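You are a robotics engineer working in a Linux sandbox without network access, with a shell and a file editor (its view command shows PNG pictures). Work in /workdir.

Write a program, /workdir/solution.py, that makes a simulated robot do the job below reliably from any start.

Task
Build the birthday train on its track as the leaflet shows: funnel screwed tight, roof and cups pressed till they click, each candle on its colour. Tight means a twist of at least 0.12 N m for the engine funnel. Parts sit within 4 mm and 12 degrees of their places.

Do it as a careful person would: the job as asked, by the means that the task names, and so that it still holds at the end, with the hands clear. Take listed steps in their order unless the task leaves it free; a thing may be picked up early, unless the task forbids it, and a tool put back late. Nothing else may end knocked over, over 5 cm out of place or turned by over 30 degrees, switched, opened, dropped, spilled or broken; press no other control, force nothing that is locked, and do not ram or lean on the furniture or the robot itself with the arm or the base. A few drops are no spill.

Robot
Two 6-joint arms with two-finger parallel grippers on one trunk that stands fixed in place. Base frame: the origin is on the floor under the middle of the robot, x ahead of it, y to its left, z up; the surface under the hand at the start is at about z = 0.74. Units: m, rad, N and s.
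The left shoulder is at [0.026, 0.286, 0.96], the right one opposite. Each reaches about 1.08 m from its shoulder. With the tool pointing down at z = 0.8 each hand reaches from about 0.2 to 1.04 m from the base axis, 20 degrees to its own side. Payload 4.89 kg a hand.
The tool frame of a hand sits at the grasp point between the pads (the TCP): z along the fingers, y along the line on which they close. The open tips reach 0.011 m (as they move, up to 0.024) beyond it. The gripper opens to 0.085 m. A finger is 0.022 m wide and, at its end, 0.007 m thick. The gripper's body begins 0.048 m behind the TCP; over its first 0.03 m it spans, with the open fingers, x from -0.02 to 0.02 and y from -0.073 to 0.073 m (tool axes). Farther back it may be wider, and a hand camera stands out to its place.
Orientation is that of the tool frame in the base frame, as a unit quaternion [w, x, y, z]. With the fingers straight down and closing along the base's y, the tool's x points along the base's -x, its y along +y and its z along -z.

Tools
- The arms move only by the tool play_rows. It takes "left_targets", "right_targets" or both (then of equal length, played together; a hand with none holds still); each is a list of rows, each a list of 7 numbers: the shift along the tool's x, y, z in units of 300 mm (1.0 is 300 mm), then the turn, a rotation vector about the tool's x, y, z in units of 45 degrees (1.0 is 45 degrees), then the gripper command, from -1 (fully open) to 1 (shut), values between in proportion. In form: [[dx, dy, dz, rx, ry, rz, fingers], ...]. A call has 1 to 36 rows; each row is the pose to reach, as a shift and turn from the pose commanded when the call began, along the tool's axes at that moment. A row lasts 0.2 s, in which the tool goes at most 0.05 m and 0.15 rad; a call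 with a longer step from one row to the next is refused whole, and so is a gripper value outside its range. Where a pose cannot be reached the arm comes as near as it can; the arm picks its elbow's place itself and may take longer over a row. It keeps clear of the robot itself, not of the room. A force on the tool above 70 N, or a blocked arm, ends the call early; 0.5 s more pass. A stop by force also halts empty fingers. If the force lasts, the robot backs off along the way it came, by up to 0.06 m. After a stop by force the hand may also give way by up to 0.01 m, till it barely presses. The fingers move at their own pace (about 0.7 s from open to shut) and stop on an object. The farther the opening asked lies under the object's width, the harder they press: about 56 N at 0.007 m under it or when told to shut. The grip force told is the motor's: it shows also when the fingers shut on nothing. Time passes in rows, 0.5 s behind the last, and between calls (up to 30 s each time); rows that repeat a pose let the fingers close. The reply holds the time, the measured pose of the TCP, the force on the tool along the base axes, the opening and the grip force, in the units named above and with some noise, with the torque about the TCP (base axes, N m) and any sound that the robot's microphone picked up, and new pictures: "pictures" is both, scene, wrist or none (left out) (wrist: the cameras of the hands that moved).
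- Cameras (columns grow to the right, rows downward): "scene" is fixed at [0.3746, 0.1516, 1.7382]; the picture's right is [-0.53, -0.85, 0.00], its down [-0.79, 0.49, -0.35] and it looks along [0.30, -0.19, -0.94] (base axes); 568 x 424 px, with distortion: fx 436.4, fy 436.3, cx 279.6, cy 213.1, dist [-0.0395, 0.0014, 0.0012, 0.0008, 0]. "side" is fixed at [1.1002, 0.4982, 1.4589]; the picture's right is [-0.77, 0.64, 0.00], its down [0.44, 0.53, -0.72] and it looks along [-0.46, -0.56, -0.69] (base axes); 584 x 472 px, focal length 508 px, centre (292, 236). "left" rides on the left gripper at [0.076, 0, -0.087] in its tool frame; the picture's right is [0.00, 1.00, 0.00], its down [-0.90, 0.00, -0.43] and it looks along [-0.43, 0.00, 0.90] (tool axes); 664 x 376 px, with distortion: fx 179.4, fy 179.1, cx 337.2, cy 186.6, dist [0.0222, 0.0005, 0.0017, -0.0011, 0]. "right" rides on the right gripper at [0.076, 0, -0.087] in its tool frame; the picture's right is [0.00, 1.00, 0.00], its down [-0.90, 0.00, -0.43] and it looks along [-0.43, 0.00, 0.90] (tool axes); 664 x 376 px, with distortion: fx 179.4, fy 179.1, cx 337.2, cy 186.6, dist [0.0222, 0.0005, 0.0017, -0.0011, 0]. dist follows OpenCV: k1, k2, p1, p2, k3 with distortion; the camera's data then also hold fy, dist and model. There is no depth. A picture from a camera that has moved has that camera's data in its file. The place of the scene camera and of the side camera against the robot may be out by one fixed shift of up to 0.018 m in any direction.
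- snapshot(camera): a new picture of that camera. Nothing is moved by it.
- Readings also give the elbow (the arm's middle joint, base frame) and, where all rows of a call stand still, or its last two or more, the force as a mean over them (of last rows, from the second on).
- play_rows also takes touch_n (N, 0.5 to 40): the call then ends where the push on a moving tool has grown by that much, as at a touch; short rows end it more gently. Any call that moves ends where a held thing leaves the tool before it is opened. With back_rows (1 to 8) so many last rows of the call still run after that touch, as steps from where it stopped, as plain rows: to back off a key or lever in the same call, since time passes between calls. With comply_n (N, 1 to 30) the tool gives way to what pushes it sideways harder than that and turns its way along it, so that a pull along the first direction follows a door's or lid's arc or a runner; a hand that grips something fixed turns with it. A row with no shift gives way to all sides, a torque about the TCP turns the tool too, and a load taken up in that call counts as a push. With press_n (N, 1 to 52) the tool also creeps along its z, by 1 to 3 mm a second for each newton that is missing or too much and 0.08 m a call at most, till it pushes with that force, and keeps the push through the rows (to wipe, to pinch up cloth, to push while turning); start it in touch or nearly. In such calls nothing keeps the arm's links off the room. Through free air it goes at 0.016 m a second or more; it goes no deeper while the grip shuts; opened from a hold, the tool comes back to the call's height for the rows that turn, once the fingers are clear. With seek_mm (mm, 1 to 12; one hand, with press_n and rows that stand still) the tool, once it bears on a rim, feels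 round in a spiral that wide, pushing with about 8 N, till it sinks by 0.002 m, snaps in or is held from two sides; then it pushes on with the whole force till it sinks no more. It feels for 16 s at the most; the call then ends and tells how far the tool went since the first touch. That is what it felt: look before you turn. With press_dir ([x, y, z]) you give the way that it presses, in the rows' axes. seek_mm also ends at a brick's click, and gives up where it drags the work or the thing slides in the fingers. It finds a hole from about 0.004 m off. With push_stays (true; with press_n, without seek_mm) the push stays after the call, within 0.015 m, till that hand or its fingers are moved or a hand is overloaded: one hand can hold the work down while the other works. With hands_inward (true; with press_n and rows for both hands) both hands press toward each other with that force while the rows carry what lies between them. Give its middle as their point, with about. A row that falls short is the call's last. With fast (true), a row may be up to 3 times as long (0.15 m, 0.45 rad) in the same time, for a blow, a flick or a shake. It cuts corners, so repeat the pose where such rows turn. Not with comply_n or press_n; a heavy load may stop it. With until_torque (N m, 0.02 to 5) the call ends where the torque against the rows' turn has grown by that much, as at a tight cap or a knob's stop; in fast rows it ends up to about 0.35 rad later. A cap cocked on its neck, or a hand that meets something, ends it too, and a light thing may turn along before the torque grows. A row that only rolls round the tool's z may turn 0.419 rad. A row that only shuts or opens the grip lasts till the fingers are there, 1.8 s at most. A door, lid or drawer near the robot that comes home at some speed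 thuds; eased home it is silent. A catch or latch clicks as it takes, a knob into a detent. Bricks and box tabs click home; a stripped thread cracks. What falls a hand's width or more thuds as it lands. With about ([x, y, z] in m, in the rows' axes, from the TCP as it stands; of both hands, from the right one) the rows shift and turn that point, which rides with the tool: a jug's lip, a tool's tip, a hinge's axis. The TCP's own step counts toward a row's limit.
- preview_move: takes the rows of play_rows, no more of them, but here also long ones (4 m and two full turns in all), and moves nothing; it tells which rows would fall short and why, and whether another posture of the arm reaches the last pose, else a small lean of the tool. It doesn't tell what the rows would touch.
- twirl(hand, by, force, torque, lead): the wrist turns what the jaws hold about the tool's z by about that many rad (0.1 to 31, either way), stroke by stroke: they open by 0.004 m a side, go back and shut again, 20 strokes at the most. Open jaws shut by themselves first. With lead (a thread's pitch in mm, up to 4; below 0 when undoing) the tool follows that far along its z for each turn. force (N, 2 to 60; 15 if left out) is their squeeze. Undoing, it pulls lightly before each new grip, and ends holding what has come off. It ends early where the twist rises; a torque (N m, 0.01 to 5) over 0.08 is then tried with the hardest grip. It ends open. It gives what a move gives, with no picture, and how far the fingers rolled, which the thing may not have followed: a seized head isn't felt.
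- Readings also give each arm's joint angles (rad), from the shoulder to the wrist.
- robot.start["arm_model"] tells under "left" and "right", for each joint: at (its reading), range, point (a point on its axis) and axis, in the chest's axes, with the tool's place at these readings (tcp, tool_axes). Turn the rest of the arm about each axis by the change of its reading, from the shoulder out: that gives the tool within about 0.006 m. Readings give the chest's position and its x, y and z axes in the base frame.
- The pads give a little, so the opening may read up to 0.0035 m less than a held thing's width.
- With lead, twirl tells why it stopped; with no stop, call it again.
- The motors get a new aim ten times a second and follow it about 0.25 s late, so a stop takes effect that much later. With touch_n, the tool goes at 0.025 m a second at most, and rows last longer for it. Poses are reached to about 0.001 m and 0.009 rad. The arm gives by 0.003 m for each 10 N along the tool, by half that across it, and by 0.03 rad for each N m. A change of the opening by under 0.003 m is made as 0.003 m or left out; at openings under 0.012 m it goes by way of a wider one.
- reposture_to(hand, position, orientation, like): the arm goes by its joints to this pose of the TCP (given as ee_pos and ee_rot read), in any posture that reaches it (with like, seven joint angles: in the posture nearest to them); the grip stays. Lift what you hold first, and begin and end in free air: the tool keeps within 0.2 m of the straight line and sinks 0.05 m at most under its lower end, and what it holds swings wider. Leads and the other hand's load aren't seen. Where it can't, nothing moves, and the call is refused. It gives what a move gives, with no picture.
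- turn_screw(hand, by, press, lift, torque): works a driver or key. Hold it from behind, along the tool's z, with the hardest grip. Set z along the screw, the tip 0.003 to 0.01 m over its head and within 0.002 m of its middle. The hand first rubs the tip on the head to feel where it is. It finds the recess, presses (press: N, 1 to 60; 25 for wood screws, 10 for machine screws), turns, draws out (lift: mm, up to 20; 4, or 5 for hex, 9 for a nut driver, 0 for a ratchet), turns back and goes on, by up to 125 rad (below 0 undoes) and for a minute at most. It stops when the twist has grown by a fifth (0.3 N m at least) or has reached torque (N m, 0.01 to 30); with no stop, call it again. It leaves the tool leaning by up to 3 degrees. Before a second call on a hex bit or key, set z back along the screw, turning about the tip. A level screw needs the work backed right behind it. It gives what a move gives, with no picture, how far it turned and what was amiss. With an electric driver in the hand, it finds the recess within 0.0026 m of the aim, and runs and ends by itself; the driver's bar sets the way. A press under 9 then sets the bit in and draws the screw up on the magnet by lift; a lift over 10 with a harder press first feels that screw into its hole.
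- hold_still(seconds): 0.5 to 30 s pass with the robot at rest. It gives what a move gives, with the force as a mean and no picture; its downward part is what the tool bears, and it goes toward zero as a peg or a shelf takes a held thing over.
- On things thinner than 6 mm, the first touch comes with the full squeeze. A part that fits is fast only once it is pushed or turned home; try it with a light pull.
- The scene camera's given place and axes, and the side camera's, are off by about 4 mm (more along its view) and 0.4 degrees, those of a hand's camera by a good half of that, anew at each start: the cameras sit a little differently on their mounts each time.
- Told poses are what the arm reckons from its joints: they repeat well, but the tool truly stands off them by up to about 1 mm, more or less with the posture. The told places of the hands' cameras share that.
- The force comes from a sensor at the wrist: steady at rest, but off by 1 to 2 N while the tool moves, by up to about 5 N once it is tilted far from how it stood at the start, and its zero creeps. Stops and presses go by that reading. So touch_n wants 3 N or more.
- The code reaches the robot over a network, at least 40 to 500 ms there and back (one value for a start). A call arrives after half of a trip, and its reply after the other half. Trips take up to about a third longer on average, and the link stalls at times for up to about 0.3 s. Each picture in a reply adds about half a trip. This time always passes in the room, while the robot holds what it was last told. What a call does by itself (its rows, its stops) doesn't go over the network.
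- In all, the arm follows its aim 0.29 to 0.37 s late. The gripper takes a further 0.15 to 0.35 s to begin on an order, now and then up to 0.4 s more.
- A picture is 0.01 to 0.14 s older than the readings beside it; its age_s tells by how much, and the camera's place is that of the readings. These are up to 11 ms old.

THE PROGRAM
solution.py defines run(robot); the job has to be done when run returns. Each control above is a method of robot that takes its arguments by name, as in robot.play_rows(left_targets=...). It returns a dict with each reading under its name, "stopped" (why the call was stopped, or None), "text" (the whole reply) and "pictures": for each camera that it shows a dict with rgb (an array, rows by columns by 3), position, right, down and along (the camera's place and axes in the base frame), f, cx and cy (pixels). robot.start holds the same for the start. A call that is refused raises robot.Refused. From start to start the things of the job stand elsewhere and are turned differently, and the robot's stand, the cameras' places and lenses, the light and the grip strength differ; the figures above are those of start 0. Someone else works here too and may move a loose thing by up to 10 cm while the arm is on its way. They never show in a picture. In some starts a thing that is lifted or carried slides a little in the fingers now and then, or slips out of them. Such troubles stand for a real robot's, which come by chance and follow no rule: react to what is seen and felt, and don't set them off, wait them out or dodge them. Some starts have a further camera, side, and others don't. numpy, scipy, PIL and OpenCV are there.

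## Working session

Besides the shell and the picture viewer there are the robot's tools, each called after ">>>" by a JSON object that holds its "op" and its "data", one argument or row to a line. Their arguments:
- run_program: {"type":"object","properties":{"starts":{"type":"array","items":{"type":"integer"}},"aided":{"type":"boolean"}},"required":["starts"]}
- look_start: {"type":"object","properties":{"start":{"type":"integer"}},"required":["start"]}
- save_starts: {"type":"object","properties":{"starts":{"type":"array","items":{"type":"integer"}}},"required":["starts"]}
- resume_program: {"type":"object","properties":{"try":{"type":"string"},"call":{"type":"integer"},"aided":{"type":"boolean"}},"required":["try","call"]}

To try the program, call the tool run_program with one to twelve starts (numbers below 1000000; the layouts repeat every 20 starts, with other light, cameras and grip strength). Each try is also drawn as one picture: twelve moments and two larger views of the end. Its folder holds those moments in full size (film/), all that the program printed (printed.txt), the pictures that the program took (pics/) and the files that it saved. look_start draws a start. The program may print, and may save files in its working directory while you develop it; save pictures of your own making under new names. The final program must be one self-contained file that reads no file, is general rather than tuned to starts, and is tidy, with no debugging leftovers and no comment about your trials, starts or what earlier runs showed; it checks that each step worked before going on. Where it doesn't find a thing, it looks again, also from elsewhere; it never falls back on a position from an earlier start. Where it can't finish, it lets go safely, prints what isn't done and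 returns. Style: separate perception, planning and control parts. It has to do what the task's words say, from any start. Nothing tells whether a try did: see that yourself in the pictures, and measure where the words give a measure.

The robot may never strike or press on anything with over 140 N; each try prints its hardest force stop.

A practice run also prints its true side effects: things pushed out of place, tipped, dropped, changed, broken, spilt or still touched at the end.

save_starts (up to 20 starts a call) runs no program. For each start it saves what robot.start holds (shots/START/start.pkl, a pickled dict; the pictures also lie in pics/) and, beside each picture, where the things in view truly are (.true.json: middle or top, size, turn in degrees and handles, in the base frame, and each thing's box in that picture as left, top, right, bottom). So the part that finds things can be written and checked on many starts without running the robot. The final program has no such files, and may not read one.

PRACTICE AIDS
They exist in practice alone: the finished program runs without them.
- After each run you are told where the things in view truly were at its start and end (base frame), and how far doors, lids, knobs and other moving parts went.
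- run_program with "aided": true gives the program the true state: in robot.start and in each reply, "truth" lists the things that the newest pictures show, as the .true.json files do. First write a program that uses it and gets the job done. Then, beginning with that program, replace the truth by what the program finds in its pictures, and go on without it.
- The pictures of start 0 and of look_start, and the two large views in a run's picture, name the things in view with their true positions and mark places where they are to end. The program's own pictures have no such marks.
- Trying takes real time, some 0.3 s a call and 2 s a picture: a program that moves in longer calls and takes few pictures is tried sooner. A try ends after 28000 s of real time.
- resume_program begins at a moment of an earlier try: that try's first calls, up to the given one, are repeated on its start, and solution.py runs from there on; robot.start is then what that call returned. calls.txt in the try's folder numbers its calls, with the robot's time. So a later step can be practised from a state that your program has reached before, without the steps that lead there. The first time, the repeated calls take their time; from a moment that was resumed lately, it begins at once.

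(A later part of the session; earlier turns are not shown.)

>>> {"op": "run_program", "data": {
  "starts": [6010,6011,6012,6013,6014,6015,6016,6017,6018,6019]
}}

```text
start 6010: the program ran to its end; ended at 861 s after 335 calls; force stops 0; side effects: none; picture: runs/047_start6010/film.png
truly, at the start (base frame, m): train track middle [0.746, 0.017, 0.759], turned -90.0 degrees; engine chassis middle [0.623, 0.122, 0.774], turned -95.0 degrees; engine boiler middle [0.773, 0.319, 0.758], turned 52.0 degrees; engine cab middle [0.759, 0.426, 0.76], turned -11.0 degrees; train wagon middle [0.497, -0.333, 0.754], turned 34.0 degrees; birthday candle middle [0.684, -0.314, 0.78], turned -101.0 degrees; train wagon middle [0.445, 0.134, 0.754], turned -91.0 degrees; birthday candle middle [0.602, -0.299, 0.78], turned -101.0 degrees; train wagon middle [0.587, -0.038, 0.754], turned -55.0 degrees; birthday candle middle [0.725, -0.322, 0.78], turned -101.0 degrees; train wagon middle [0.439, 0.019, 0.754], turned -75.0 degrees; birthday candle middle [0.643, -0.307, 0.78], turned -101.0 degrees; sun figure middle [0.909, 0.366, 0.791], turned -119.0 degrees; number figure middle [0.878, 0.309, 0.791], turned -119.0 degrees; engine funnel middle [0.52, 0.41, 0.754], turned -121.0 degrees; cab roof middle [0.504, 0.275, 0.747], turned -32.0 degrees
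truly, at the end (base frame, m): train track middle [0.746, 0.017, 0.759], turned -90.0 degrees; engine chassis middle [0.73, 0.18, 0.785], turned -90.0 degrees; engine boiler middle [0.73, 0.199, 0.791], turned -90.0 degrees; engine cab middle [0.731, 0.148, 0.793], turned 0.0 degrees; train wagon middle [0.73, 0.077, 0.765], turned -90.0 degrees; birthday candle middle [0.729, 0.078, 0.807], turned -74.0 degrees; train wagon middle [0.729, -0.003, 0.765], turned -90.0 degrees; birthday candle middle [0.729, -0.003, 0.807], turned -82.0 degrees; train wagon middle [0.73, -0.083, 0.765], turned -90.0 degrees; birthday candle middle [0.73, -0.083, 0.807], turned -91.0 degrees; train wagon middle [0.729, -0.163, 0.765], turned -90.0 degrees; birthday candle middle [0.729, -0.163, 0.807], turned -87.0 degrees; sun figure middle [0.785, 0.13, 0.797], turned 90.0 degrees; number figure middle [0.785, -0.055, 0.797], turned -90.0 degrees; engine funnel middle [0.73, 0.202, 0.817], turned -158.0 degrees; cab roof middle [0.73, 0.148, 0.821], turned 0.0 degrees
Done: the train is built

start 6011: the program ran to its end; ended at 803 s after 332 calls; force stops 0; side effects: none; picture: runs/047_start6011/film.png
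truly, at the start (base frame, m): train track middle [0.846, -0.033, 0.759], turned -90.0 degrees; engine chassis middle [0.717, 0.087, 0.774], turned 117.0 degrees; engine boiler middle [0.962, 0.452, 0.758], turned -108.0 degrees; engine cab middle [0.605, 0.201, 0.76], turned -96.0 degrees; train wagon middle [0.71, -0.345, 0.754], turned 97.0 degrees; birthday candle middle [0.892, -0.406, 0.78], turned -88.0 degrees; train wagon middle [0.569, 0.092, 0.754], turned 132.0 degrees; birthday candle middle [0.808, -0.409, 0.78], turned -88.0 degrees; train wagon middle [0.579, -0.017, 0.754], turned -164.0 degrees; birthday candle middle [0.934, -0.405, 0.78], turned -88.0 degrees; train wagon middle [0.582, -0.174, 0.754], turned 76.0 degrees; birthday candle middle [0.85, -0.407, 0.78], turned -88.0 degrees; sun figure middle [0.875, 0.329, 0.791], turned -90.0 degrees; number figure middle [0.875, 0.264, 0.791], turned -90.0 degrees; engine funnel middle [0.661, 0.3, 0.754], turned 34.0 degrees; cab roof middle [0.708, 0.23, 0.747], turned 122.0 degrees
truly, at the end (base frame, m): train track middle [0.846, -0.033, 0.759], turned -90.0 degrees; engine chassis middle [0.831, 0.129, 0.785], turned -89.0 degrees; engine boiler middle [0.831, 0.148, 0.791], turned -89.0 degrees; engine cab middle [0.832, 0.097, 0.793], turned -89.0 degrees; train wagon middle [0.831, 0.027, 0.765], turned -91.0 degrees; birthday candle middle [0.83, 0.027, 0.807], turned -45.0 degrees; train wagon middle [0.829, -0.053, 0.765], turned -90.0 degrees; birthday candle middle [0.829, -0.053, 0.807], turned -69.0 degrees; train wagon middle [0.83, -0.134, 0.765], turned -90.0 degrees; birthday candle middle [0.83, -0.134, 0.807], turned -69.0 degrees; train wagon middle [0.829, -0.215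, 0.765], turned -90.0 degrees; birthday candle middle [0.829, -0.215, 0.807], turned -81.0 degrees; sun figure middle [0.886, 0.08, 0.797], turned 90.0 degrees; number figure middle [0.885, -0.106, 0.797], turned -90.0 degrees; engine funnel middle [0.831, 0.151, 0.817], turned -1.0 degrees; cab roof middle [0.831, 0.097, 0.821], turned 91.0 degrees
Done: the train is built

start 6012: the program ran to its end; ended at 953 s after 350 calls; force stops 0; side effects: none; picture: runs/047_start6012/film.png
truly, at the start (base frame, m): train track middle [0.796, -0.133, 0.759], turned -90.0 degrees; engine chassis middle [0.615, 0.003, 0.774], turned -86.0 degrees; engine boiler middle [0.639, 0.169, 0.758], turned -65.0 degrees; engine cab middle [0.936, 0.183, 0.76], turned -162.0 degrees; train wagon middle [0.671, -0.151, 0.754], turned -87.0 degrees; birthday candle middle [0.822, -0.483, 0.78], turned -116.0 degrees; train wagon middle [0.512, -0.102, 0.754], turned 156.0 degrees; birthday candle middle [0.746, -0.446, 0.78], turned -116.0 degrees; train wagon middle [0.42, -0.338, 0.754], turned 136.0 degrees; birthday candle middle [0.86, -0.501, 0.78], turned -116.0 degrees; train wagon middle [0.431, 0.112, 0.754], turned -59.0 degrees; birthday candle middle [0.784, -0.465, 0.78], turned -116.0 degrees; sun figure middle [0.763, 0.26, 0.791], turned -128.0 degrees; number figure middle [0.723, 0.209, 0.791], turned -128.0 degrees; engine funnel middle [0.545, 0.061, 0.754], turned 8.0 degrees; cab roof middle [0.561, 0.232, 0.747], turned -143.0 degrees
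truly, at the end (base frame, m): train track middle [0.796, -0.133, 0.759], turned -90.0 degrees; engine chassis middle [0.779, 0.03, 0.785], turned -90.0 degrees; engine boiler middle [0.779, 0.049, 0.791], turned -89.0 degrees; engine cab middle [0.78, -0.002, 0.793], turned -179.0 degrees; train wagon middle [0.779, -0.072, 0.765], turned -90.0 degrees; birthday candle middle [0.779, -0.072, 0.807], turned -80.0 degrees; train wagon middle [0.78, -0.152, 0.765], turned -89.0 degrees; birthday candle middle [0.78, -0.153, 0.807], turned -87.0 degrees; train wagon middle [0.78, -0.233, 0.765], turned -90.0 degrees; birthday candle middle [0.78, -0.234, 0.807], turned -101.0 degrees; train wagon middle [0.781, -0.313, 0.765], turned -90.0 degrees; birthday candle middle [0.78, -0.313, 0.807], turned -104.0 degrees; sun figure middle [0.834, -0.019, 0.797], turned 91.0 degrees; number figure middle [0.836, -0.204, 0.797], turned -90.0 degrees; engine funnel middle [0.779, 0.052, 0.817], turned -4.0 degrees; cab roof middle [0.779, -0.002, 0.821], turned -179.0 degrees
Setback: the pink wagon slipped out of the fingers
Done: the train is built

start 6013: the program ran to its end; ended at 881 s after 341 calls; force stops 0; side effects: none; picture: runs/047_start6013/film.png
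truly, at the start (base frame, m): train track middle [0.749, -0.01, 0.759], turned -89.0 degrees; engine chassis middle [0.425, 0.289, 0.774], turned 89.0 degrees; engine boiler middle [0.668, 0.376, 0.758], turned 28.0 degrees; engine cab middle [0.677, 0.306, 0.76], turned 71.0 degrees; train wagon middle [0.48, -0.188, 0.754], turned -89.0 degrees; birthday candle middle [0.743, -0.326, 0.78], turned -92.0 degrees; train wagon middle [0.545, 0.025, 0.754], turned -10.0 degrees; birthday candle middle [0.659, -0.323, 0.78], turned -92.0 degrees; train wagon middle [0.621, -0.171, 0.754], turned -126.0 degrees; birthday candle middle [0.785, -0.328, 0.78], turned -92.0 degrees; train wagon middle [0.552, 0.254, 0.754], turned -29.0 degrees; birthday candle middle [0.701, -0.325, 0.78], turned -92.0 degrees; sun figure middle [0.755, 0.403, 0.791], turned -72.0 degrees; number figure middle [0.775, 0.341, 0.791], turned -72.0 degrees; engine funnel middle [0.636, 0.233, 0.754], turned -179.0 degrees; cab roof middle [0.58, 0.423, 0.747], turned -160.0 degrees
truly, at the end (base frame, m): train track middle [0.749, -0.01, 0.759], turned -89.0 degrees; engine chassis middle [0.731, 0.153, 0.785], turned -90.0 degrees; engine boiler middle [0.731, 0.172, 0.791], turned -90.0 degrees; engine cab middle [0.731, 0.121, 0.793], turned 90.0 degrees; train wagon middle [0.732, 0.05, 0.765], turned -89.0 degrees; birthday candle middle [0.731, 0.05, 0.807], turned -60.0 degrees; train wagon middle [0.733, -0.029, 0.765], turned -89.0 degrees; birthday candle middle [0.732, -0.029, 0.807], turned -67.0 degrees; train wagon middle [0.734, -0.11, 0.765], turned -89.0 degrees; birthday candle middle [0.734, -0.111, 0.807], turned -74.0 degrees; train wagon middle [0.735, -0.191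, 0.765], turned -89.0 degrees; birthday candle middle [0.734, -0.192, 0.807], turned -89.0 degrees; sun figure middle [0.787, 0.104, 0.797], turned -90.0 degrees; number figure middle [0.789, -0.082, 0.797], turned -89.0 degrees; engine funnel middle [0.731, 0.175, 0.817], turned 157.0 degrees; cab roof middle [0.732, 0.121, 0.821], turned 180.0 degrees
Done: the train is built

start 6014: the program ran to its end; ended at 911 s after 372 calls; force stops 0; side effects: none; picture: runs/047_start6014/film.png
truly, at the start (base frame, m): train track middle [0.89, -0.158, 0.759], turned -91.0 degrees; engine chassis middle [0.792, 0.357, 0.774], turned -130.0 degrees; engine boiler middle [0.564, 0.181, 0.758], turned -106.0 degrees; engine cab middle [0.648, 0.194, 0.76], turned 108.0 degrees; train wagon middle [1.082, -0.406, 0.754], turned 21.0 degrees; birthday candle middle [0.811, -0.446, 0.78], turned -91.0 degrees; train wagon middle [0.584, -0.08, 0.754], turned -4.0 degrees; birthday candle middle [0.727, -0.445, 0.78], turned -91.0 degrees; train wagon middle [0.676, -0.273, 0.754], turned -84.0 degrees; birthday candle middle [0.853, -0.446, 0.78], turned -91.0 degrees; train wagon middle [0.721, -0.02, 0.754], turned 10.0 degrees; birthday candle middle [0.769, -0.445, 0.78], turned -91.0 degrees; sun figure middle [0.909, 0.21, 0.791], turned -77.0 degrees; number figure middle [0.924, 0.147, 0.791], turned -77.0 degrees; engine funnel middle [0.772, 0.171, 0.754], turned 47.0 degrees; cab roof middle [0.897, 0.305, 0.747], turned -97.0 degrees
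truly, at the end (base frame, m): train track middle [0.89, -0.158, 0.759], turned -91.0 degrees; engine chassis middle [0.876, 0.006, 0.785], turned -90.0 degrees; engine boiler middle [0.876, 0.025, 0.791], turned -90.0 degrees; engine cab middle [0.877, -0.026, 0.793], turned -179.0 degrees; train wagon middle [0.875, -0.097, 0.765], turned -91.0 degrees; birthday candle middle [0.875, -0.097, 0.807], turned -61.0 degrees; train wagon middle [0.873, -0.177, 0.765], turned -91.0 degrees; birthday candle middle [0.873, -0.177, 0.807], turned -70.0 degrees; train wagon middle [0.873, -0.258, 0.765], turned -90.0 degrees; birthday candle middle [0.872, -0.258, 0.807], turned -80.0 degrees; train wagon middle [0.872, -0.339, 0.765], turned -91.0 degrees; birthday candle middle [0.872, -0.339, 0.807], turned -89.0 degrees; sun figure middle [0.931, -0.046, 0.797], turned -91.0 degrees; number figure middle [0.928, -0.23, 0.797], turned -91.0 degrees; engine funnel middle [0.876, 0.028, 0.817], turned 20.0 degrees; cab roof middle [0.876, -0.026, 0.821], turned 0.0 degrees
Done: the train is built

start 6015: the program ran to its end; ended at 868 s after 339 calls; force stops 0; side effects: none; picture: runs/047_start6015/film.png
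truly, at the start (base frame, m): train track middle [0.746, -0.133, 0.759], turned -90.0 degrees; engine chassis middle [0.572, 0.319, 0.774], turned 131.0 degrees; engine boiler middle [0.5, 0.081, 0.758], turned 165.0 degrees; engine cab middle [0.541, -0.002, 0.76], turned 114.0 degrees; train wagon middle [0.479, -0.211, 0.754], turned 122.0 degrees; birthday candle middle [0.692, -0.437, 0.78], turned -70.0 degrees; train wagon middle [0.627, 0.161, 0.754], turned 91.0 degrees; birthday candle middle [0.613, -0.466, 0.78], turned -70.0 degrees; train wagon middle [0.593, -0.314, 0.754], turned 102.0 degrees; birthday candle middle [0.732, -0.423, 0.78], turned -70.0 degrees; train wagon middle [0.636, -0.113, 0.754], turned 74.0 degrees; birthday candle middle [0.653, -0.452, 0.78], turned -70.0 degrees; sun figure middle [0.726, 0.25, 0.791], turned -105.0 degrees; number figure middle [0.709, 0.187, 0.791], turned -105.0 degrees; engine funnel middle [0.541, 0.178, 0.754], turned 35.0 degrees; cab roof middle [0.474, -0.08, 0.747], turned -55.0 degrees
truly, at the end (base frame, m): train track middle [0.746, -0.133, 0.759], turned -90.0 degrees; engine chassis middle [0.73, 0.03, 0.785], turned -90.0 degrees; engine boiler middle [0.731, 0.05, 0.791], turned -90.0 degrees; engine cab middle [0.731, -0.001, 0.793], turned 90.0 degrees; train wagon middle [0.729, -0.072, 0.765], turned -91.0 degrees; birthday candle middle [0.729, -0.073, 0.807], turned -39.0 degrees; train wagon middle [0.729, -0.153, 0.765], turned -89.0 degrees; birthday candle middle [0.729, -0.153, 0.807], turned -41.0 degrees; train wagon middle [0.729, -0.234, 0.765], turned -90.0 degrees; birthday candle middle [0.729, -0.234, 0.807], turned -60.0 degrees; train wagon middle [0.729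, -0.313, 0.765], turned -89.0 degrees; birthday candle middle [0.73, -0.313, 0.807], turned -51.0 degrees; sun figure middle [0.785, -0.02, 0.797], turned 90.0 degrees; number figure middle [0.785, -0.205, 0.797], turned -90.0 degrees; engine funnel middle [0.73, 0.052, 0.817], turned 11.0 degrees; cab roof middle [0.73, -0.002, 0.821], turned -89.0 degrees
Done: the train is built

start 6016: the program ran to its end; ended at 970 s after 366 calls; force stops 0; side effects: none; picture: runs/047_start6016/film.png
truly, at the start (base frame, m): train track middle [0.763, -0.055, 0.759], turned -91.0 degrees; engine chassis middle [0.642, 0.19, 0.774], turned -83.0 degrees; engine boiler middle [0.594, 0.357, 0.758], turned 174.0 degrees; engine cab middle [0.703, 0.337, 0.76], turned 152.0 degrees; train wagon middle [0.65, -0.053, 0.754], turned -105.0 degrees; birthday candle middle [0.819, -0.376, 0.78], turned -83.0 degrees; train wagon middle [0.51, -0.135, 0.754], turned -66.0 degrees; birthday candle middle [0.736, -0.386, 0.78], turned -83.0 degrees; train wagon middle [0.779, -0.51, 0.754], turned 6.0 degrees; birthday candle middle [0.861, -0.372, 0.78], turned -83.0 degrees; train wagon middle [0.419, 0.11, 0.754], turned -148.0 degrees; birthday candle middle [0.777, -0.381, 0.78], turned -83.0 degrees; sun figure middle [0.886, 0.313, 0.791], turned -126.0 degrees; number figure middle [0.848, 0.261, 0.791], turned -126.0 degrees; engine funnel middle [0.724, 0.274, 0.754], turned -25.0 degrees; cab roof middle [0.476, 0.238, 0.747], turned 93.0 degrees
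truly, at the end (base frame, m): train track middle [0.763, -0.055, 0.759], turned -91.0 degrees; engine chassis middle [0.751, 0.109, 0.785], turned -91.0 degrees; engine boiler middle [0.751, 0.129, 0.791], turned -91.0 degrees; engine cab middle [0.75, 0.077, 0.793], turned 179.0 degrees; train wagon middle [0.748, 0.007, 0.765], turned -92.0 degrees; birthday candle middle [0.747, 0.007, 0.807], turned -46.0 degrees; train wagon middle [0.746, -0.073, 0.765], turned -90.0 degrees; birthday candle middle [0.746, -0.073, 0.807], turned -59.0 degrees; train wagon middle [0.746, -0.153, 0.765], turned -92.0 degrees; birthday candle middle [0.746, -0.153, 0.807], turned -73.0 degrees; train wagon middle [0.743, -0.234, 0.765], turned -92.0 degrees; birthday candle middle [0.743, -0.234, 0.807], turned -77.0 degrees; sun figure middle [0.805, 0.057, 0.797], turned 89.0 degrees; number figure middle [0.8, -0.127, 0.797], turned -91.0 degrees; engine funnel middle [0.751, 0.131, 0.817], turned -56.0 degrees; cab roof middle [0.75, 0.077, 0.821], turned 178.0 degrees
Setback: the funnel is not where it was
Setback: the roof slipped out of the fingers
Done: the train is built

start 6017: the program ran to its end; ended at 815 s after 333 calls; force stops 0; side effects: none; picture: runs/047_start6017/film.png
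truly, at the start (base frame, m): train track middle [0.787, -0.031, 0.759], turned -92.0 degrees; engine chassis middle [0.414, 0.062, 0.774], turned 143.0 degrees; engine boiler middle [0.991, 0.306, 0.758], turned 46.0 degrees; engine cab middle [0.592, 0.35, 0.76], turned -141.0 degrees; train wagon middle [0.669, -0.073, 0.754], turned -85.0 degrees; birthday candle middle [0.745, -0.363, 0.78], turned -87.0 degrees; train wagon middle [0.623, 0.059, 0.754], turned 28.0 degrees; birthday candle middle [0.661, -0.367, 0.78], turned -87.0 degrees; train wagon middle [0.631, -0.456, 0.754], turned 18.0 degrees; birthday candle middle [0.787, -0.361, 0.78], turned -87.0 degrees; train wagon middle [0.682, 0.285, 0.754], turned -135.0 degrees; birthday candle middle [0.703, -0.365, 0.78], turned -87.0 degrees; sun figure middle [0.835, 0.372, 0.791], turned -91.0 degrees; number figure middle [0.834, 0.307, 0.791], turned -91.0 degrees; engine funnel middle [0.546, 0.154, 0.754], turned -79.0 degrees; cab roof middle [0.666, 0.191, 0.747], turned 18.0 degrees
truly, at the end (base frame, m): train track middle [0.787, -0.032, 0.759], turned -92.0 degrees; engine chassis middle [0.777, 0.131, 0.785], turned -91.0 degrees; engine boiler middle [0.778, 0.15, 0.791], turned -91.0 degrees; engine cab middle [0.777, 0.099, 0.793], turned 179.0 degrees; train wagon middle [0.773, 0.029, 0.765], turned -93.0 degrees; birthday candle middle [0.773, 0.028, 0.807], turned -57.0 degrees; train wagon middle [0.769, -0.052, 0.765], turned -92.0 degrees; birthday candle middle [0.769, -0.053, 0.807], turned -75.0 degrees; train wagon middle [0.766, -0.131, 0.765], turned -91.0 degrees; birthday candle middle [0.767, -0.131, 0.807], turned -77.0 degrees; train wagon middle [0.763,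 -0.211, 0.765], turned -92.0 degrees; birthday candle middle [0.763, -0.211, 0.807], turned -87.0 degrees; sun figure middle [0.831, 0.08, 0.797], turned 88.0 degrees; number figure middle [0.823, -0.105, 0.797], turned -92.0 degrees; engine funnel middle [0.778, 0.153, 0.817], turned -112.0 degrees; cab roof middle [0.777, 0.099, 0.821], turned -1.0 degrees
Done: the train is built

start 6018: the program ran to its end; ended at 1013 s after 378 calls; force stops 0; side effects: none; picture: runs/047_start6018/film.png
truly, at the start (base frame, m): train track middle [0.789, -0.133, 0.759], turned -89.0 degrees; engine chassis middle [0.632, 0.223, 0.774], turned 153.0 degrees; engine boiler middle [0.487, 0.282, 0.758], turned 69.0 degrees; engine cab middle [0.982, 0.192, 0.76], turned 161.0 degrees; train wagon middle [0.496, 0.095, 0.754], turned -60.0 degrees; birthday candle middle [0.798, -0.424, 0.78], turned -88.0 degrees; train wagon middle [0.498, -0.13, 0.754], turned 66.0 degrees; birthday candle middle [0.714, -0.426, 0.78], turned -88.0 degrees; train wagon middle [0.465, -0.016, 0.754], turned 162.0 degrees; birthday candle middle [0.84, -0.423, 0.78], turned -88.0 degrees; train wagon middle [0.666, -0.12, 0.754], turned 64.0 degrees; birthday candle middle [0.756, -0.425, 0.78], turned -88.0 degrees; sun figure middle [0.775, 0.23, 0.791], turned -92.0 degrees; number figure middle [0.773, 0.166, 0.791], turned -92.0 degrees; engine funnel middle [0.978, 0.306, 0.754], turned 59.0 degrees; cab roof middle [0.862, 0.25, 0.747], turned -86.0 degrees
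truly, at the end (base frame, m): train track middle [0.789, -0.133, 0.759], turned -89.0 degrees; engine chassis middle [0.77, 0.029, 0.785], turned -89.0 degrees; engine boiler middle [0.77, 0.047, 0.791], turned -88.0 degrees; engine cab middle [0.771, -0.004, 0.793], turned -88.0 degrees; train wagon middle [0.771, -0.074, 0.765], turned -89.0 degrees; birthday candle middle [0.771, -0.074, 0.807], turned -67.0 degrees; train wagon middle [0.773, -0.154, 0.765], turned -88.0 degrees; birthday candle middle [0.773, -0.155, 0.807], turned -64.0 degrees; train wagon middle [0.775, -0.234, 0.765], turned -88.0 degrees; birthday candle middle [0.775, -0.234, 0.807], turned -73.0 degrees; train wagon middle [0.777, -0.313, 0.765], turned -89.0 degrees; birthday candle middle [0.776, -0.313, 0.807], turned -69.0 degrees; sun figure middle [0.826, -0.019, 0.797], turned -89.0 degrees; number figure middle [0.83, -0.204, 0.797], turned -89.0 degrees; engine funnel middle [0.77, 0.05, 0.817], turned -113.0 degrees; cab roof middle [0.771, -0.004, 0.821], turned 1.0 degrees
Setback: the roof is not where it was
Done: the train is built

start 6019: the program ran to its end; ended at 1074 s after 400 calls; force stops 0; side effects: none; picture: runs/047_start6019/film.png
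truly, at the start (base frame, m): train track middle [0.796, -0.033, 0.759], turned -90.0 degrees; engine chassis middle [0.416, 0.25, 0.774], turned -2.0 degrees; engine boiler middle [0.723, 0.337, 0.758], turned -152.0 degrees; engine cab middle [0.831, 0.436, 0.76], turned 59.0 degrees; train wagon middle [0.61, -0.068, 0.754], turned -66.0 degrees; birthday candle middle [0.828, -0.374, 0.78], turned -96.0 degrees; train wagon middle [0.527, -0.06, 0.754], turned -87.0 degrees; birthday candle middle [0.744, -0.365, 0.78], turned -96.0 degrees; train wagon middle [0.429, -0.117, 0.754], turned 42.0 degrees; birthday candle middle [0.87, -0.378, 0.78], turned -96.0 degrees; train wagon middle [0.482, 0.104, 0.754], turned 165.0 degrees; birthday candle middle [0.786, -0.369, 0.78], turned -96.0 degrees; sun figure middle [0.822, 0.323, 0.791], turned -96.0 degrees; number figure middle [0.815, 0.258, 0.791], turned -96.0 degrees; engine funnel middle [0.558, 0.372, 0.754], turned 81.0 degrees; cab roof middle [0.965, 0.362, 0.747], turned -72.0 degrees
truly, at the end (base frame, m): train track middle [0.796, -0.033, 0.759], turned -90.0 degrees; engine chassis middle [0.78, 0.13, 0.785], turned -90.0 degrees; engine boiler middle [0.78, 0.149, 0.791], turned -90.0 degrees; engine cab middle [0.781, 0.097, 0.793], turned 91.0 degrees; train wagon middle [0.779, 0.028, 0.765], turned -90.0 degrees; birthday candle middle [0.779, 0.027, 0.807], turned -60.0 degrees; train wagon middle [0.779, -0.052, 0.765], turned -89.0 degrees; birthday candle middle [0.779, -0.052, 0.807], turned -74.0 degrees; train wagon middle [0.779, -0.132, 0.765], turned -90.0 degrees; birthday candle middle [0.779, -0.132, 0.807], turned -79.0 degrees; train wagon middle [0.779, -0.212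, 0.765], turned -90.0 degrees; birthday candle middle [0.779, -0.212, 0.807], turned -93.0 degrees; sun figure middle [0.835, 0.08, 0.797], turned 90.0 degrees; number figure middle [0.835, -0.106, 0.797], turned -90.0 degrees; engine funnel middle [0.78, 0.151, 0.817], turned -25.0 degrees; cab roof middle [0.78, 0.097, 0.821], turned -90.0 degrees
Setback: the fingers lost the funnel
Done: the train is built
```

```bash
cd /workdir && md5sum solution.py old/final_b.py runs/047_start6019/solution.py && grep -n "twirl" -B3 -A3 runs/047_start6019/calls.txt | cut -d: -f2- | sed 's/^[0-9]*-//' | tr '\n' ';' | cut -c1-1500; echo; for r in runs/046_* runs/047_*; do echo -n "$(basename $r):$(grep -c twirl $r/calls.txt) "; done; echo; python - <<'E'
import glob,json,os,cv2,numpy as np
ims=[]
for run in sorted(glob.glob('/workdir/runs/046_*')+glob.glob('/workdir/runs/047_*')):
    f=sorted(glob.glob(run+'/pics/*_left.png')+glob.glob(run+'/pics/*_right.png'),key=lambda f:int(os.path.basename(f).split('_')[0]))[-2]
    im=cv2.imread(f)[20:330,122:542].copy(); cv2.putText(im,run[-4:],(4,18),0,.6,(0,0,255),2); ims.append(im)
cv2.imwrite('/workdir/view/ends.png',np.vstack([np.hstack(ims[k:k+4]) for k in range(0,20,4)]))
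E
```

```text
d9dcd038f0b9591b6a4d84ce039fb571  solution.py
d9dcd038f0b9591b6a4d84ce039fb571  old/final_b.py
d9dcd038f0b9591b6a4d84ce039fb571  runs/047_start6019/solution.py
82 219.7 s play_rows;83 228.1 s play_rows;84 229.3 s play_rows;85 250.9 s twirl;86 252.2 s play_rows;87 253.4 s play_rows;88 255.6 s play_rows;-;145 461.8 s play_rows;146 463.0 s play_rows;147 466.1 s play_rows;148 485.3 s twirl;149 486.5 s play_rows;150 487.7 s play_rows;151 515.3 s twirl;152 516.5 s play_rows;153 517.6 s play_rows;154 547.0 s twirl;155 548.1 s play_rows;156 549.3 s play_rows;157 576.0 s twirl;158 577.2 s play_rows;159 578.5 s play_rows;160 581.4 s play_rows;

046_start6000:4 046_start6001:4 046_start6002:4 046_start6003:4 046_start6004:4 046_start6005:4 046_start6006:4 046_start6007:4 046_start6008:4 046_start6009:4 047_start6010:4 047_start6011:4 047_start6012:4 047_start6013:4 047_start6014:4 047_start6015:4 047_start6016:4 047_start6017:4 047_start6018:4 047_start6019:5 
```

View /workdir/view/ends.png

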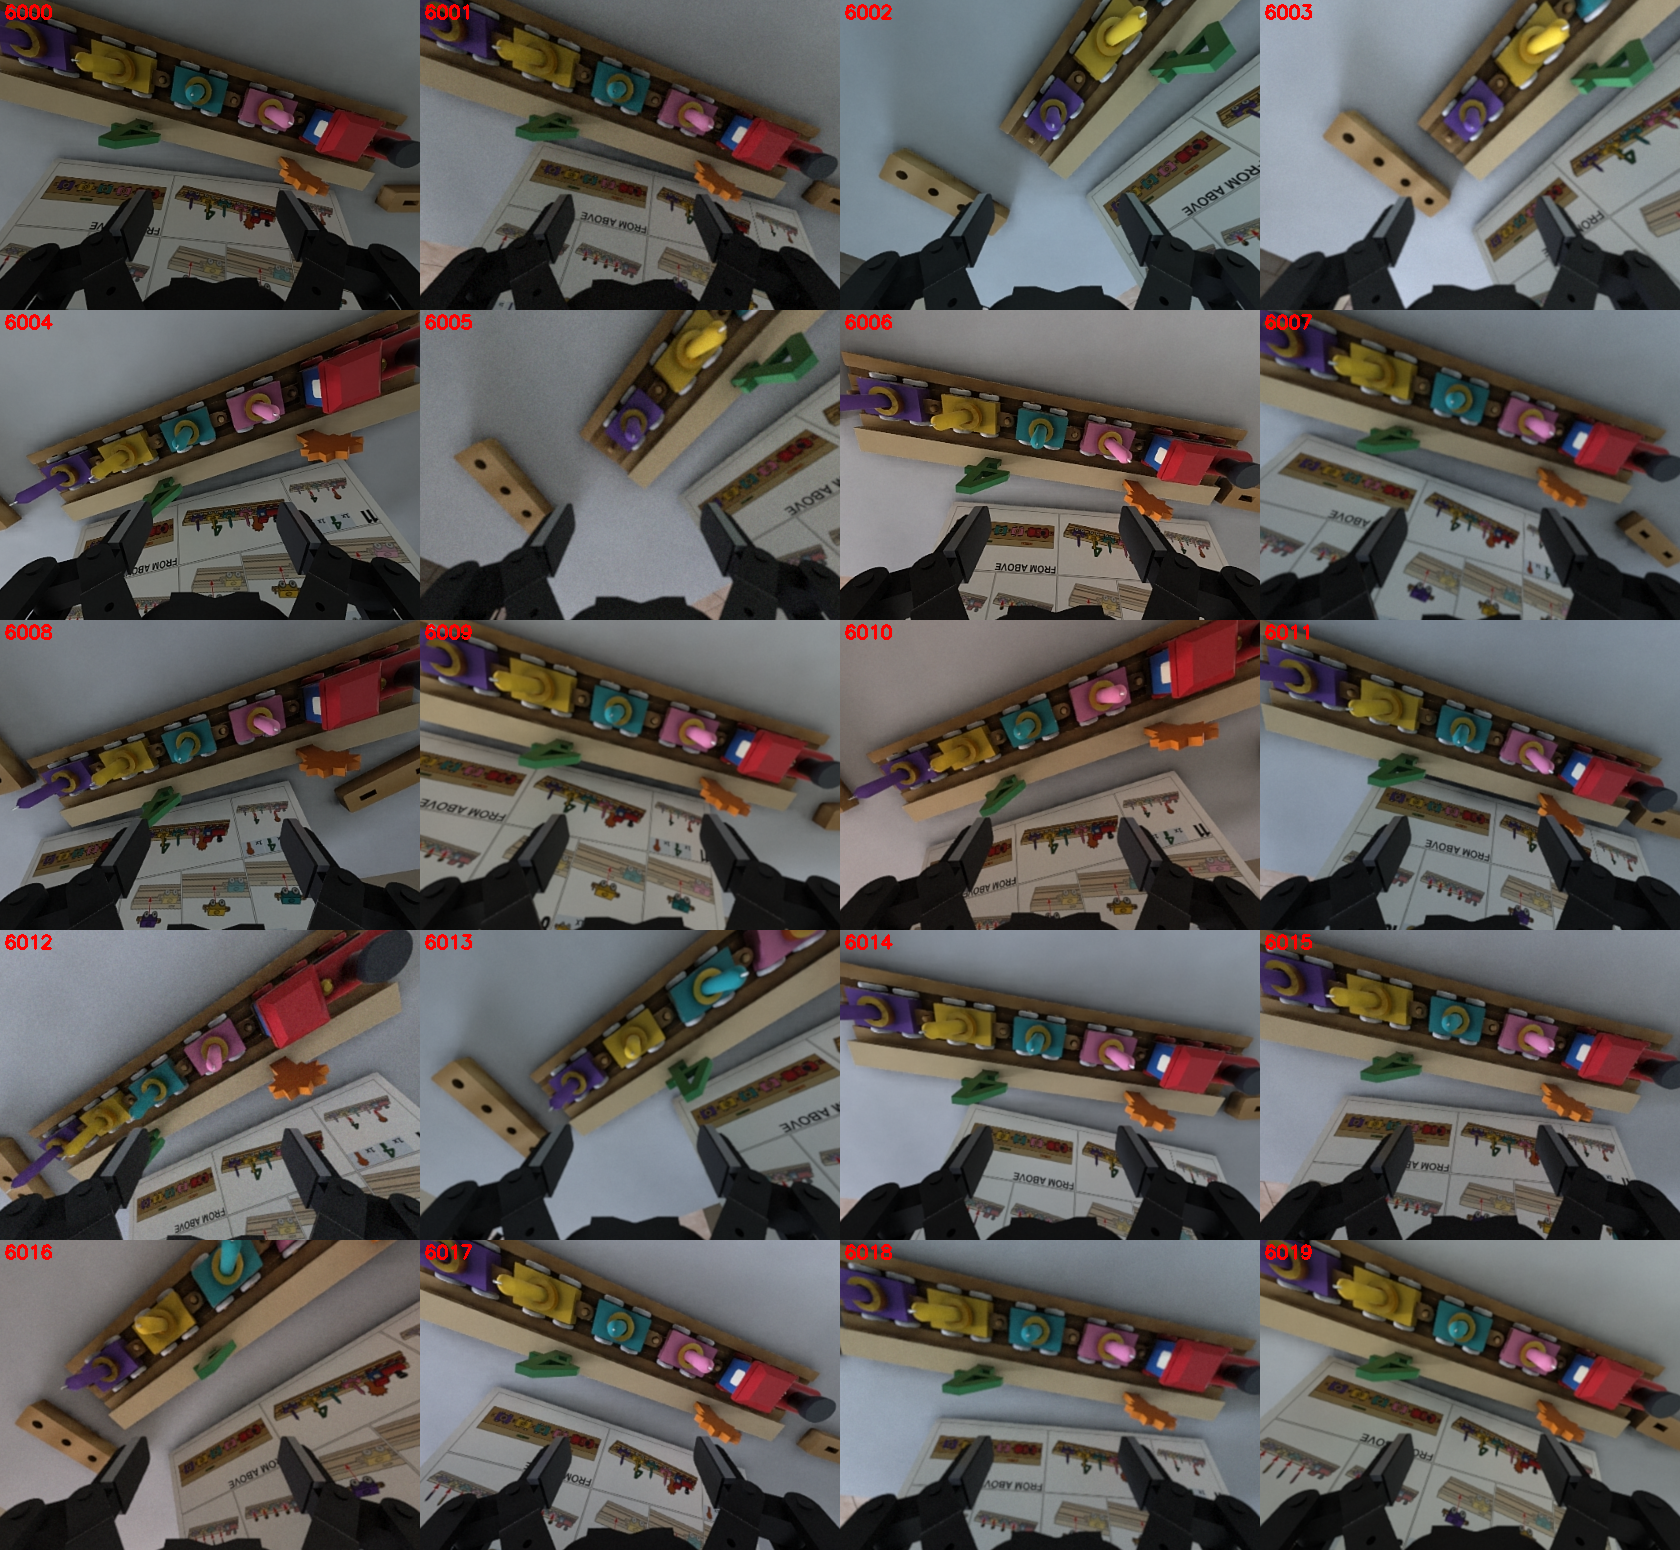

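View /workdir/runs/047_start6019/film.png

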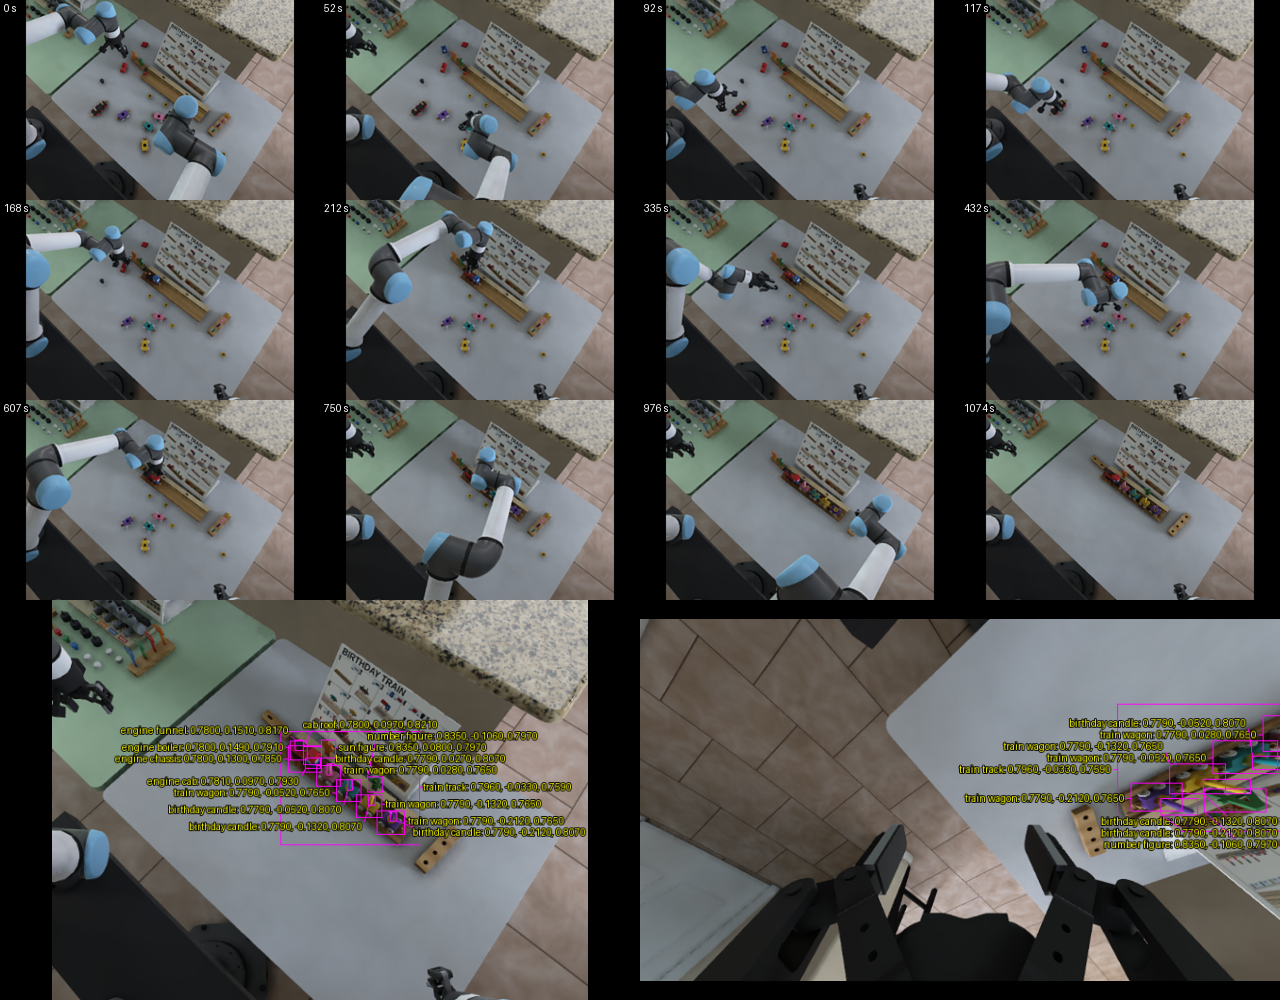

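```bash
cd /workdir && python - <<'E'
import glob,os,cv2,numpy as np,json
fs=sorted(glob.glob('/workdir/runs/047_start6019/pics/*_left.png'),key=lambda f:int(os.path.basename(f).split('_')[0]))
fs=[f for f in fs if 94<=int(os.path.basename(f).split('_')[0])<=125][:12]
ims=[]
for f in fs:
    im=cv2.imread(f)[20:330,122:542].copy(); cv2.putText(im,os.path.basename(f)[:3],(4,18),0,.6,(0,0,255),2); ims.append(im)
while len(ims)%4: ims.append(np.zeros_like(ims[0]))
cv2.imwrite('/workdir/view/f6019.png',np.vstack([np.hstack(ims[k:k+4]) for k in range(0,len(ims),4)]))
E
```

```text
(no output)
```

View /workdir/view/f6019.png

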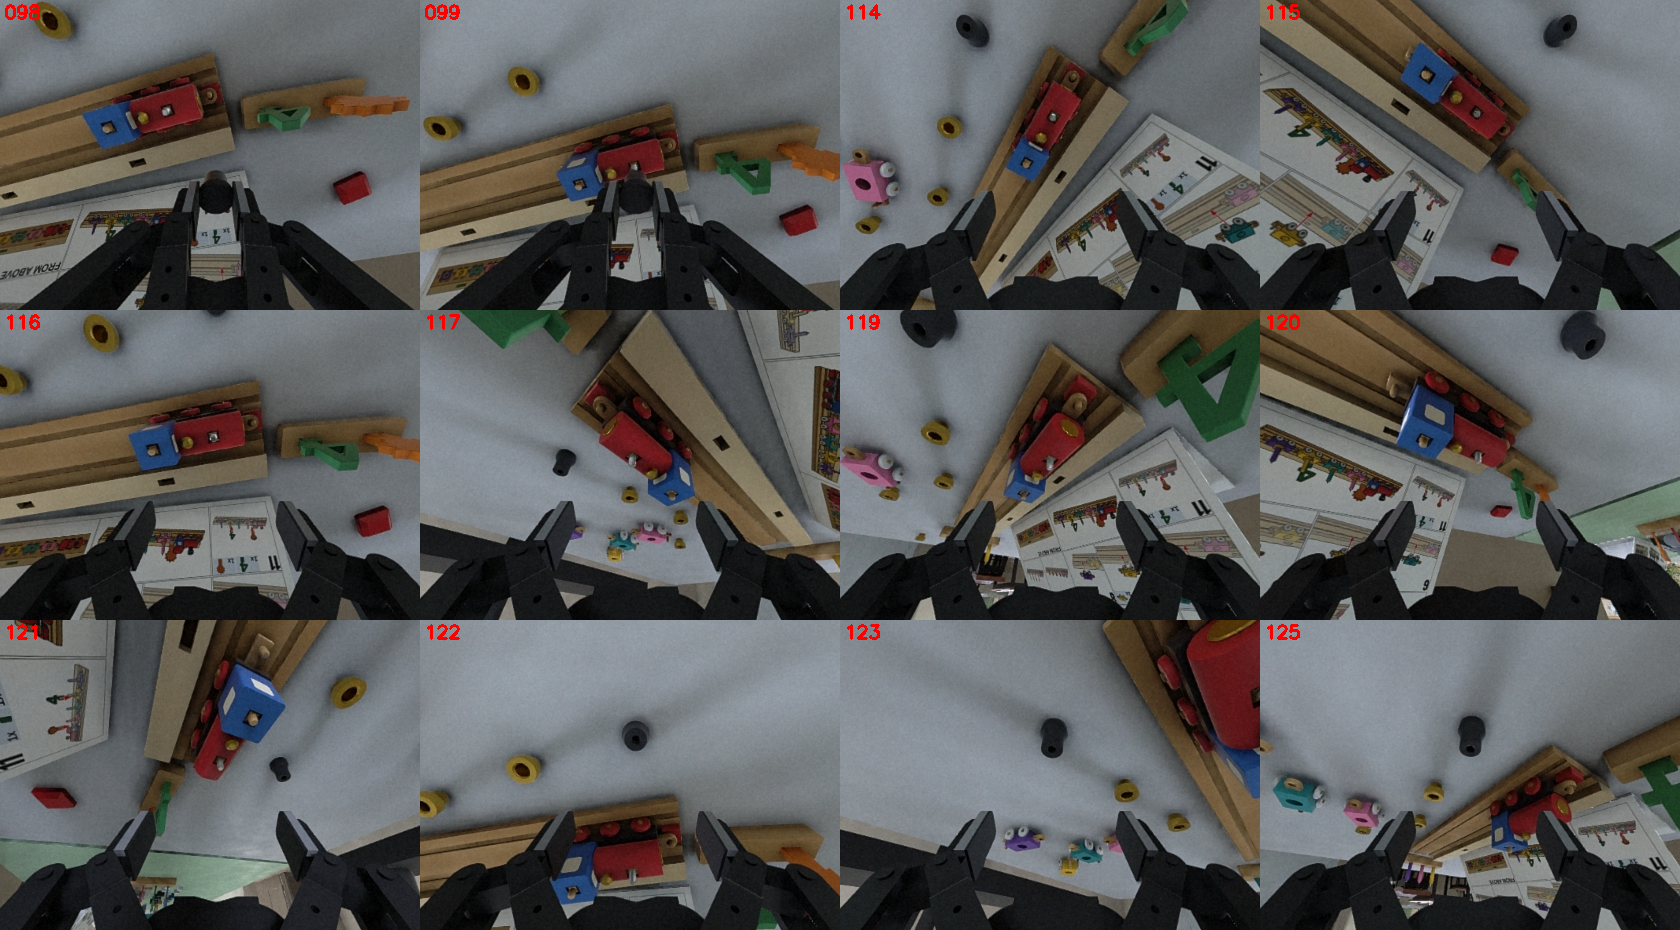

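```bash
cd /workdir && md5sum solution.py old/final_b.py && python3 -m py_compile solution.py && echo compiled && wc -l solution.py && grep -nE "open\(|pickle|imwrite|imread|np\.load|\"truth\"|'truth'" solution.py; grep -n "^def run" solution.py
```

```text
d9dcd038f0b9591b6a4d84ce039fb571  solution.py
d9dcd038f0b9591b6a4d84ce039fb571  old/final_b.py
compiled
2408 solution.py
308:def running_gear(half_length, axles, colour):
2400:def run(robot):
```

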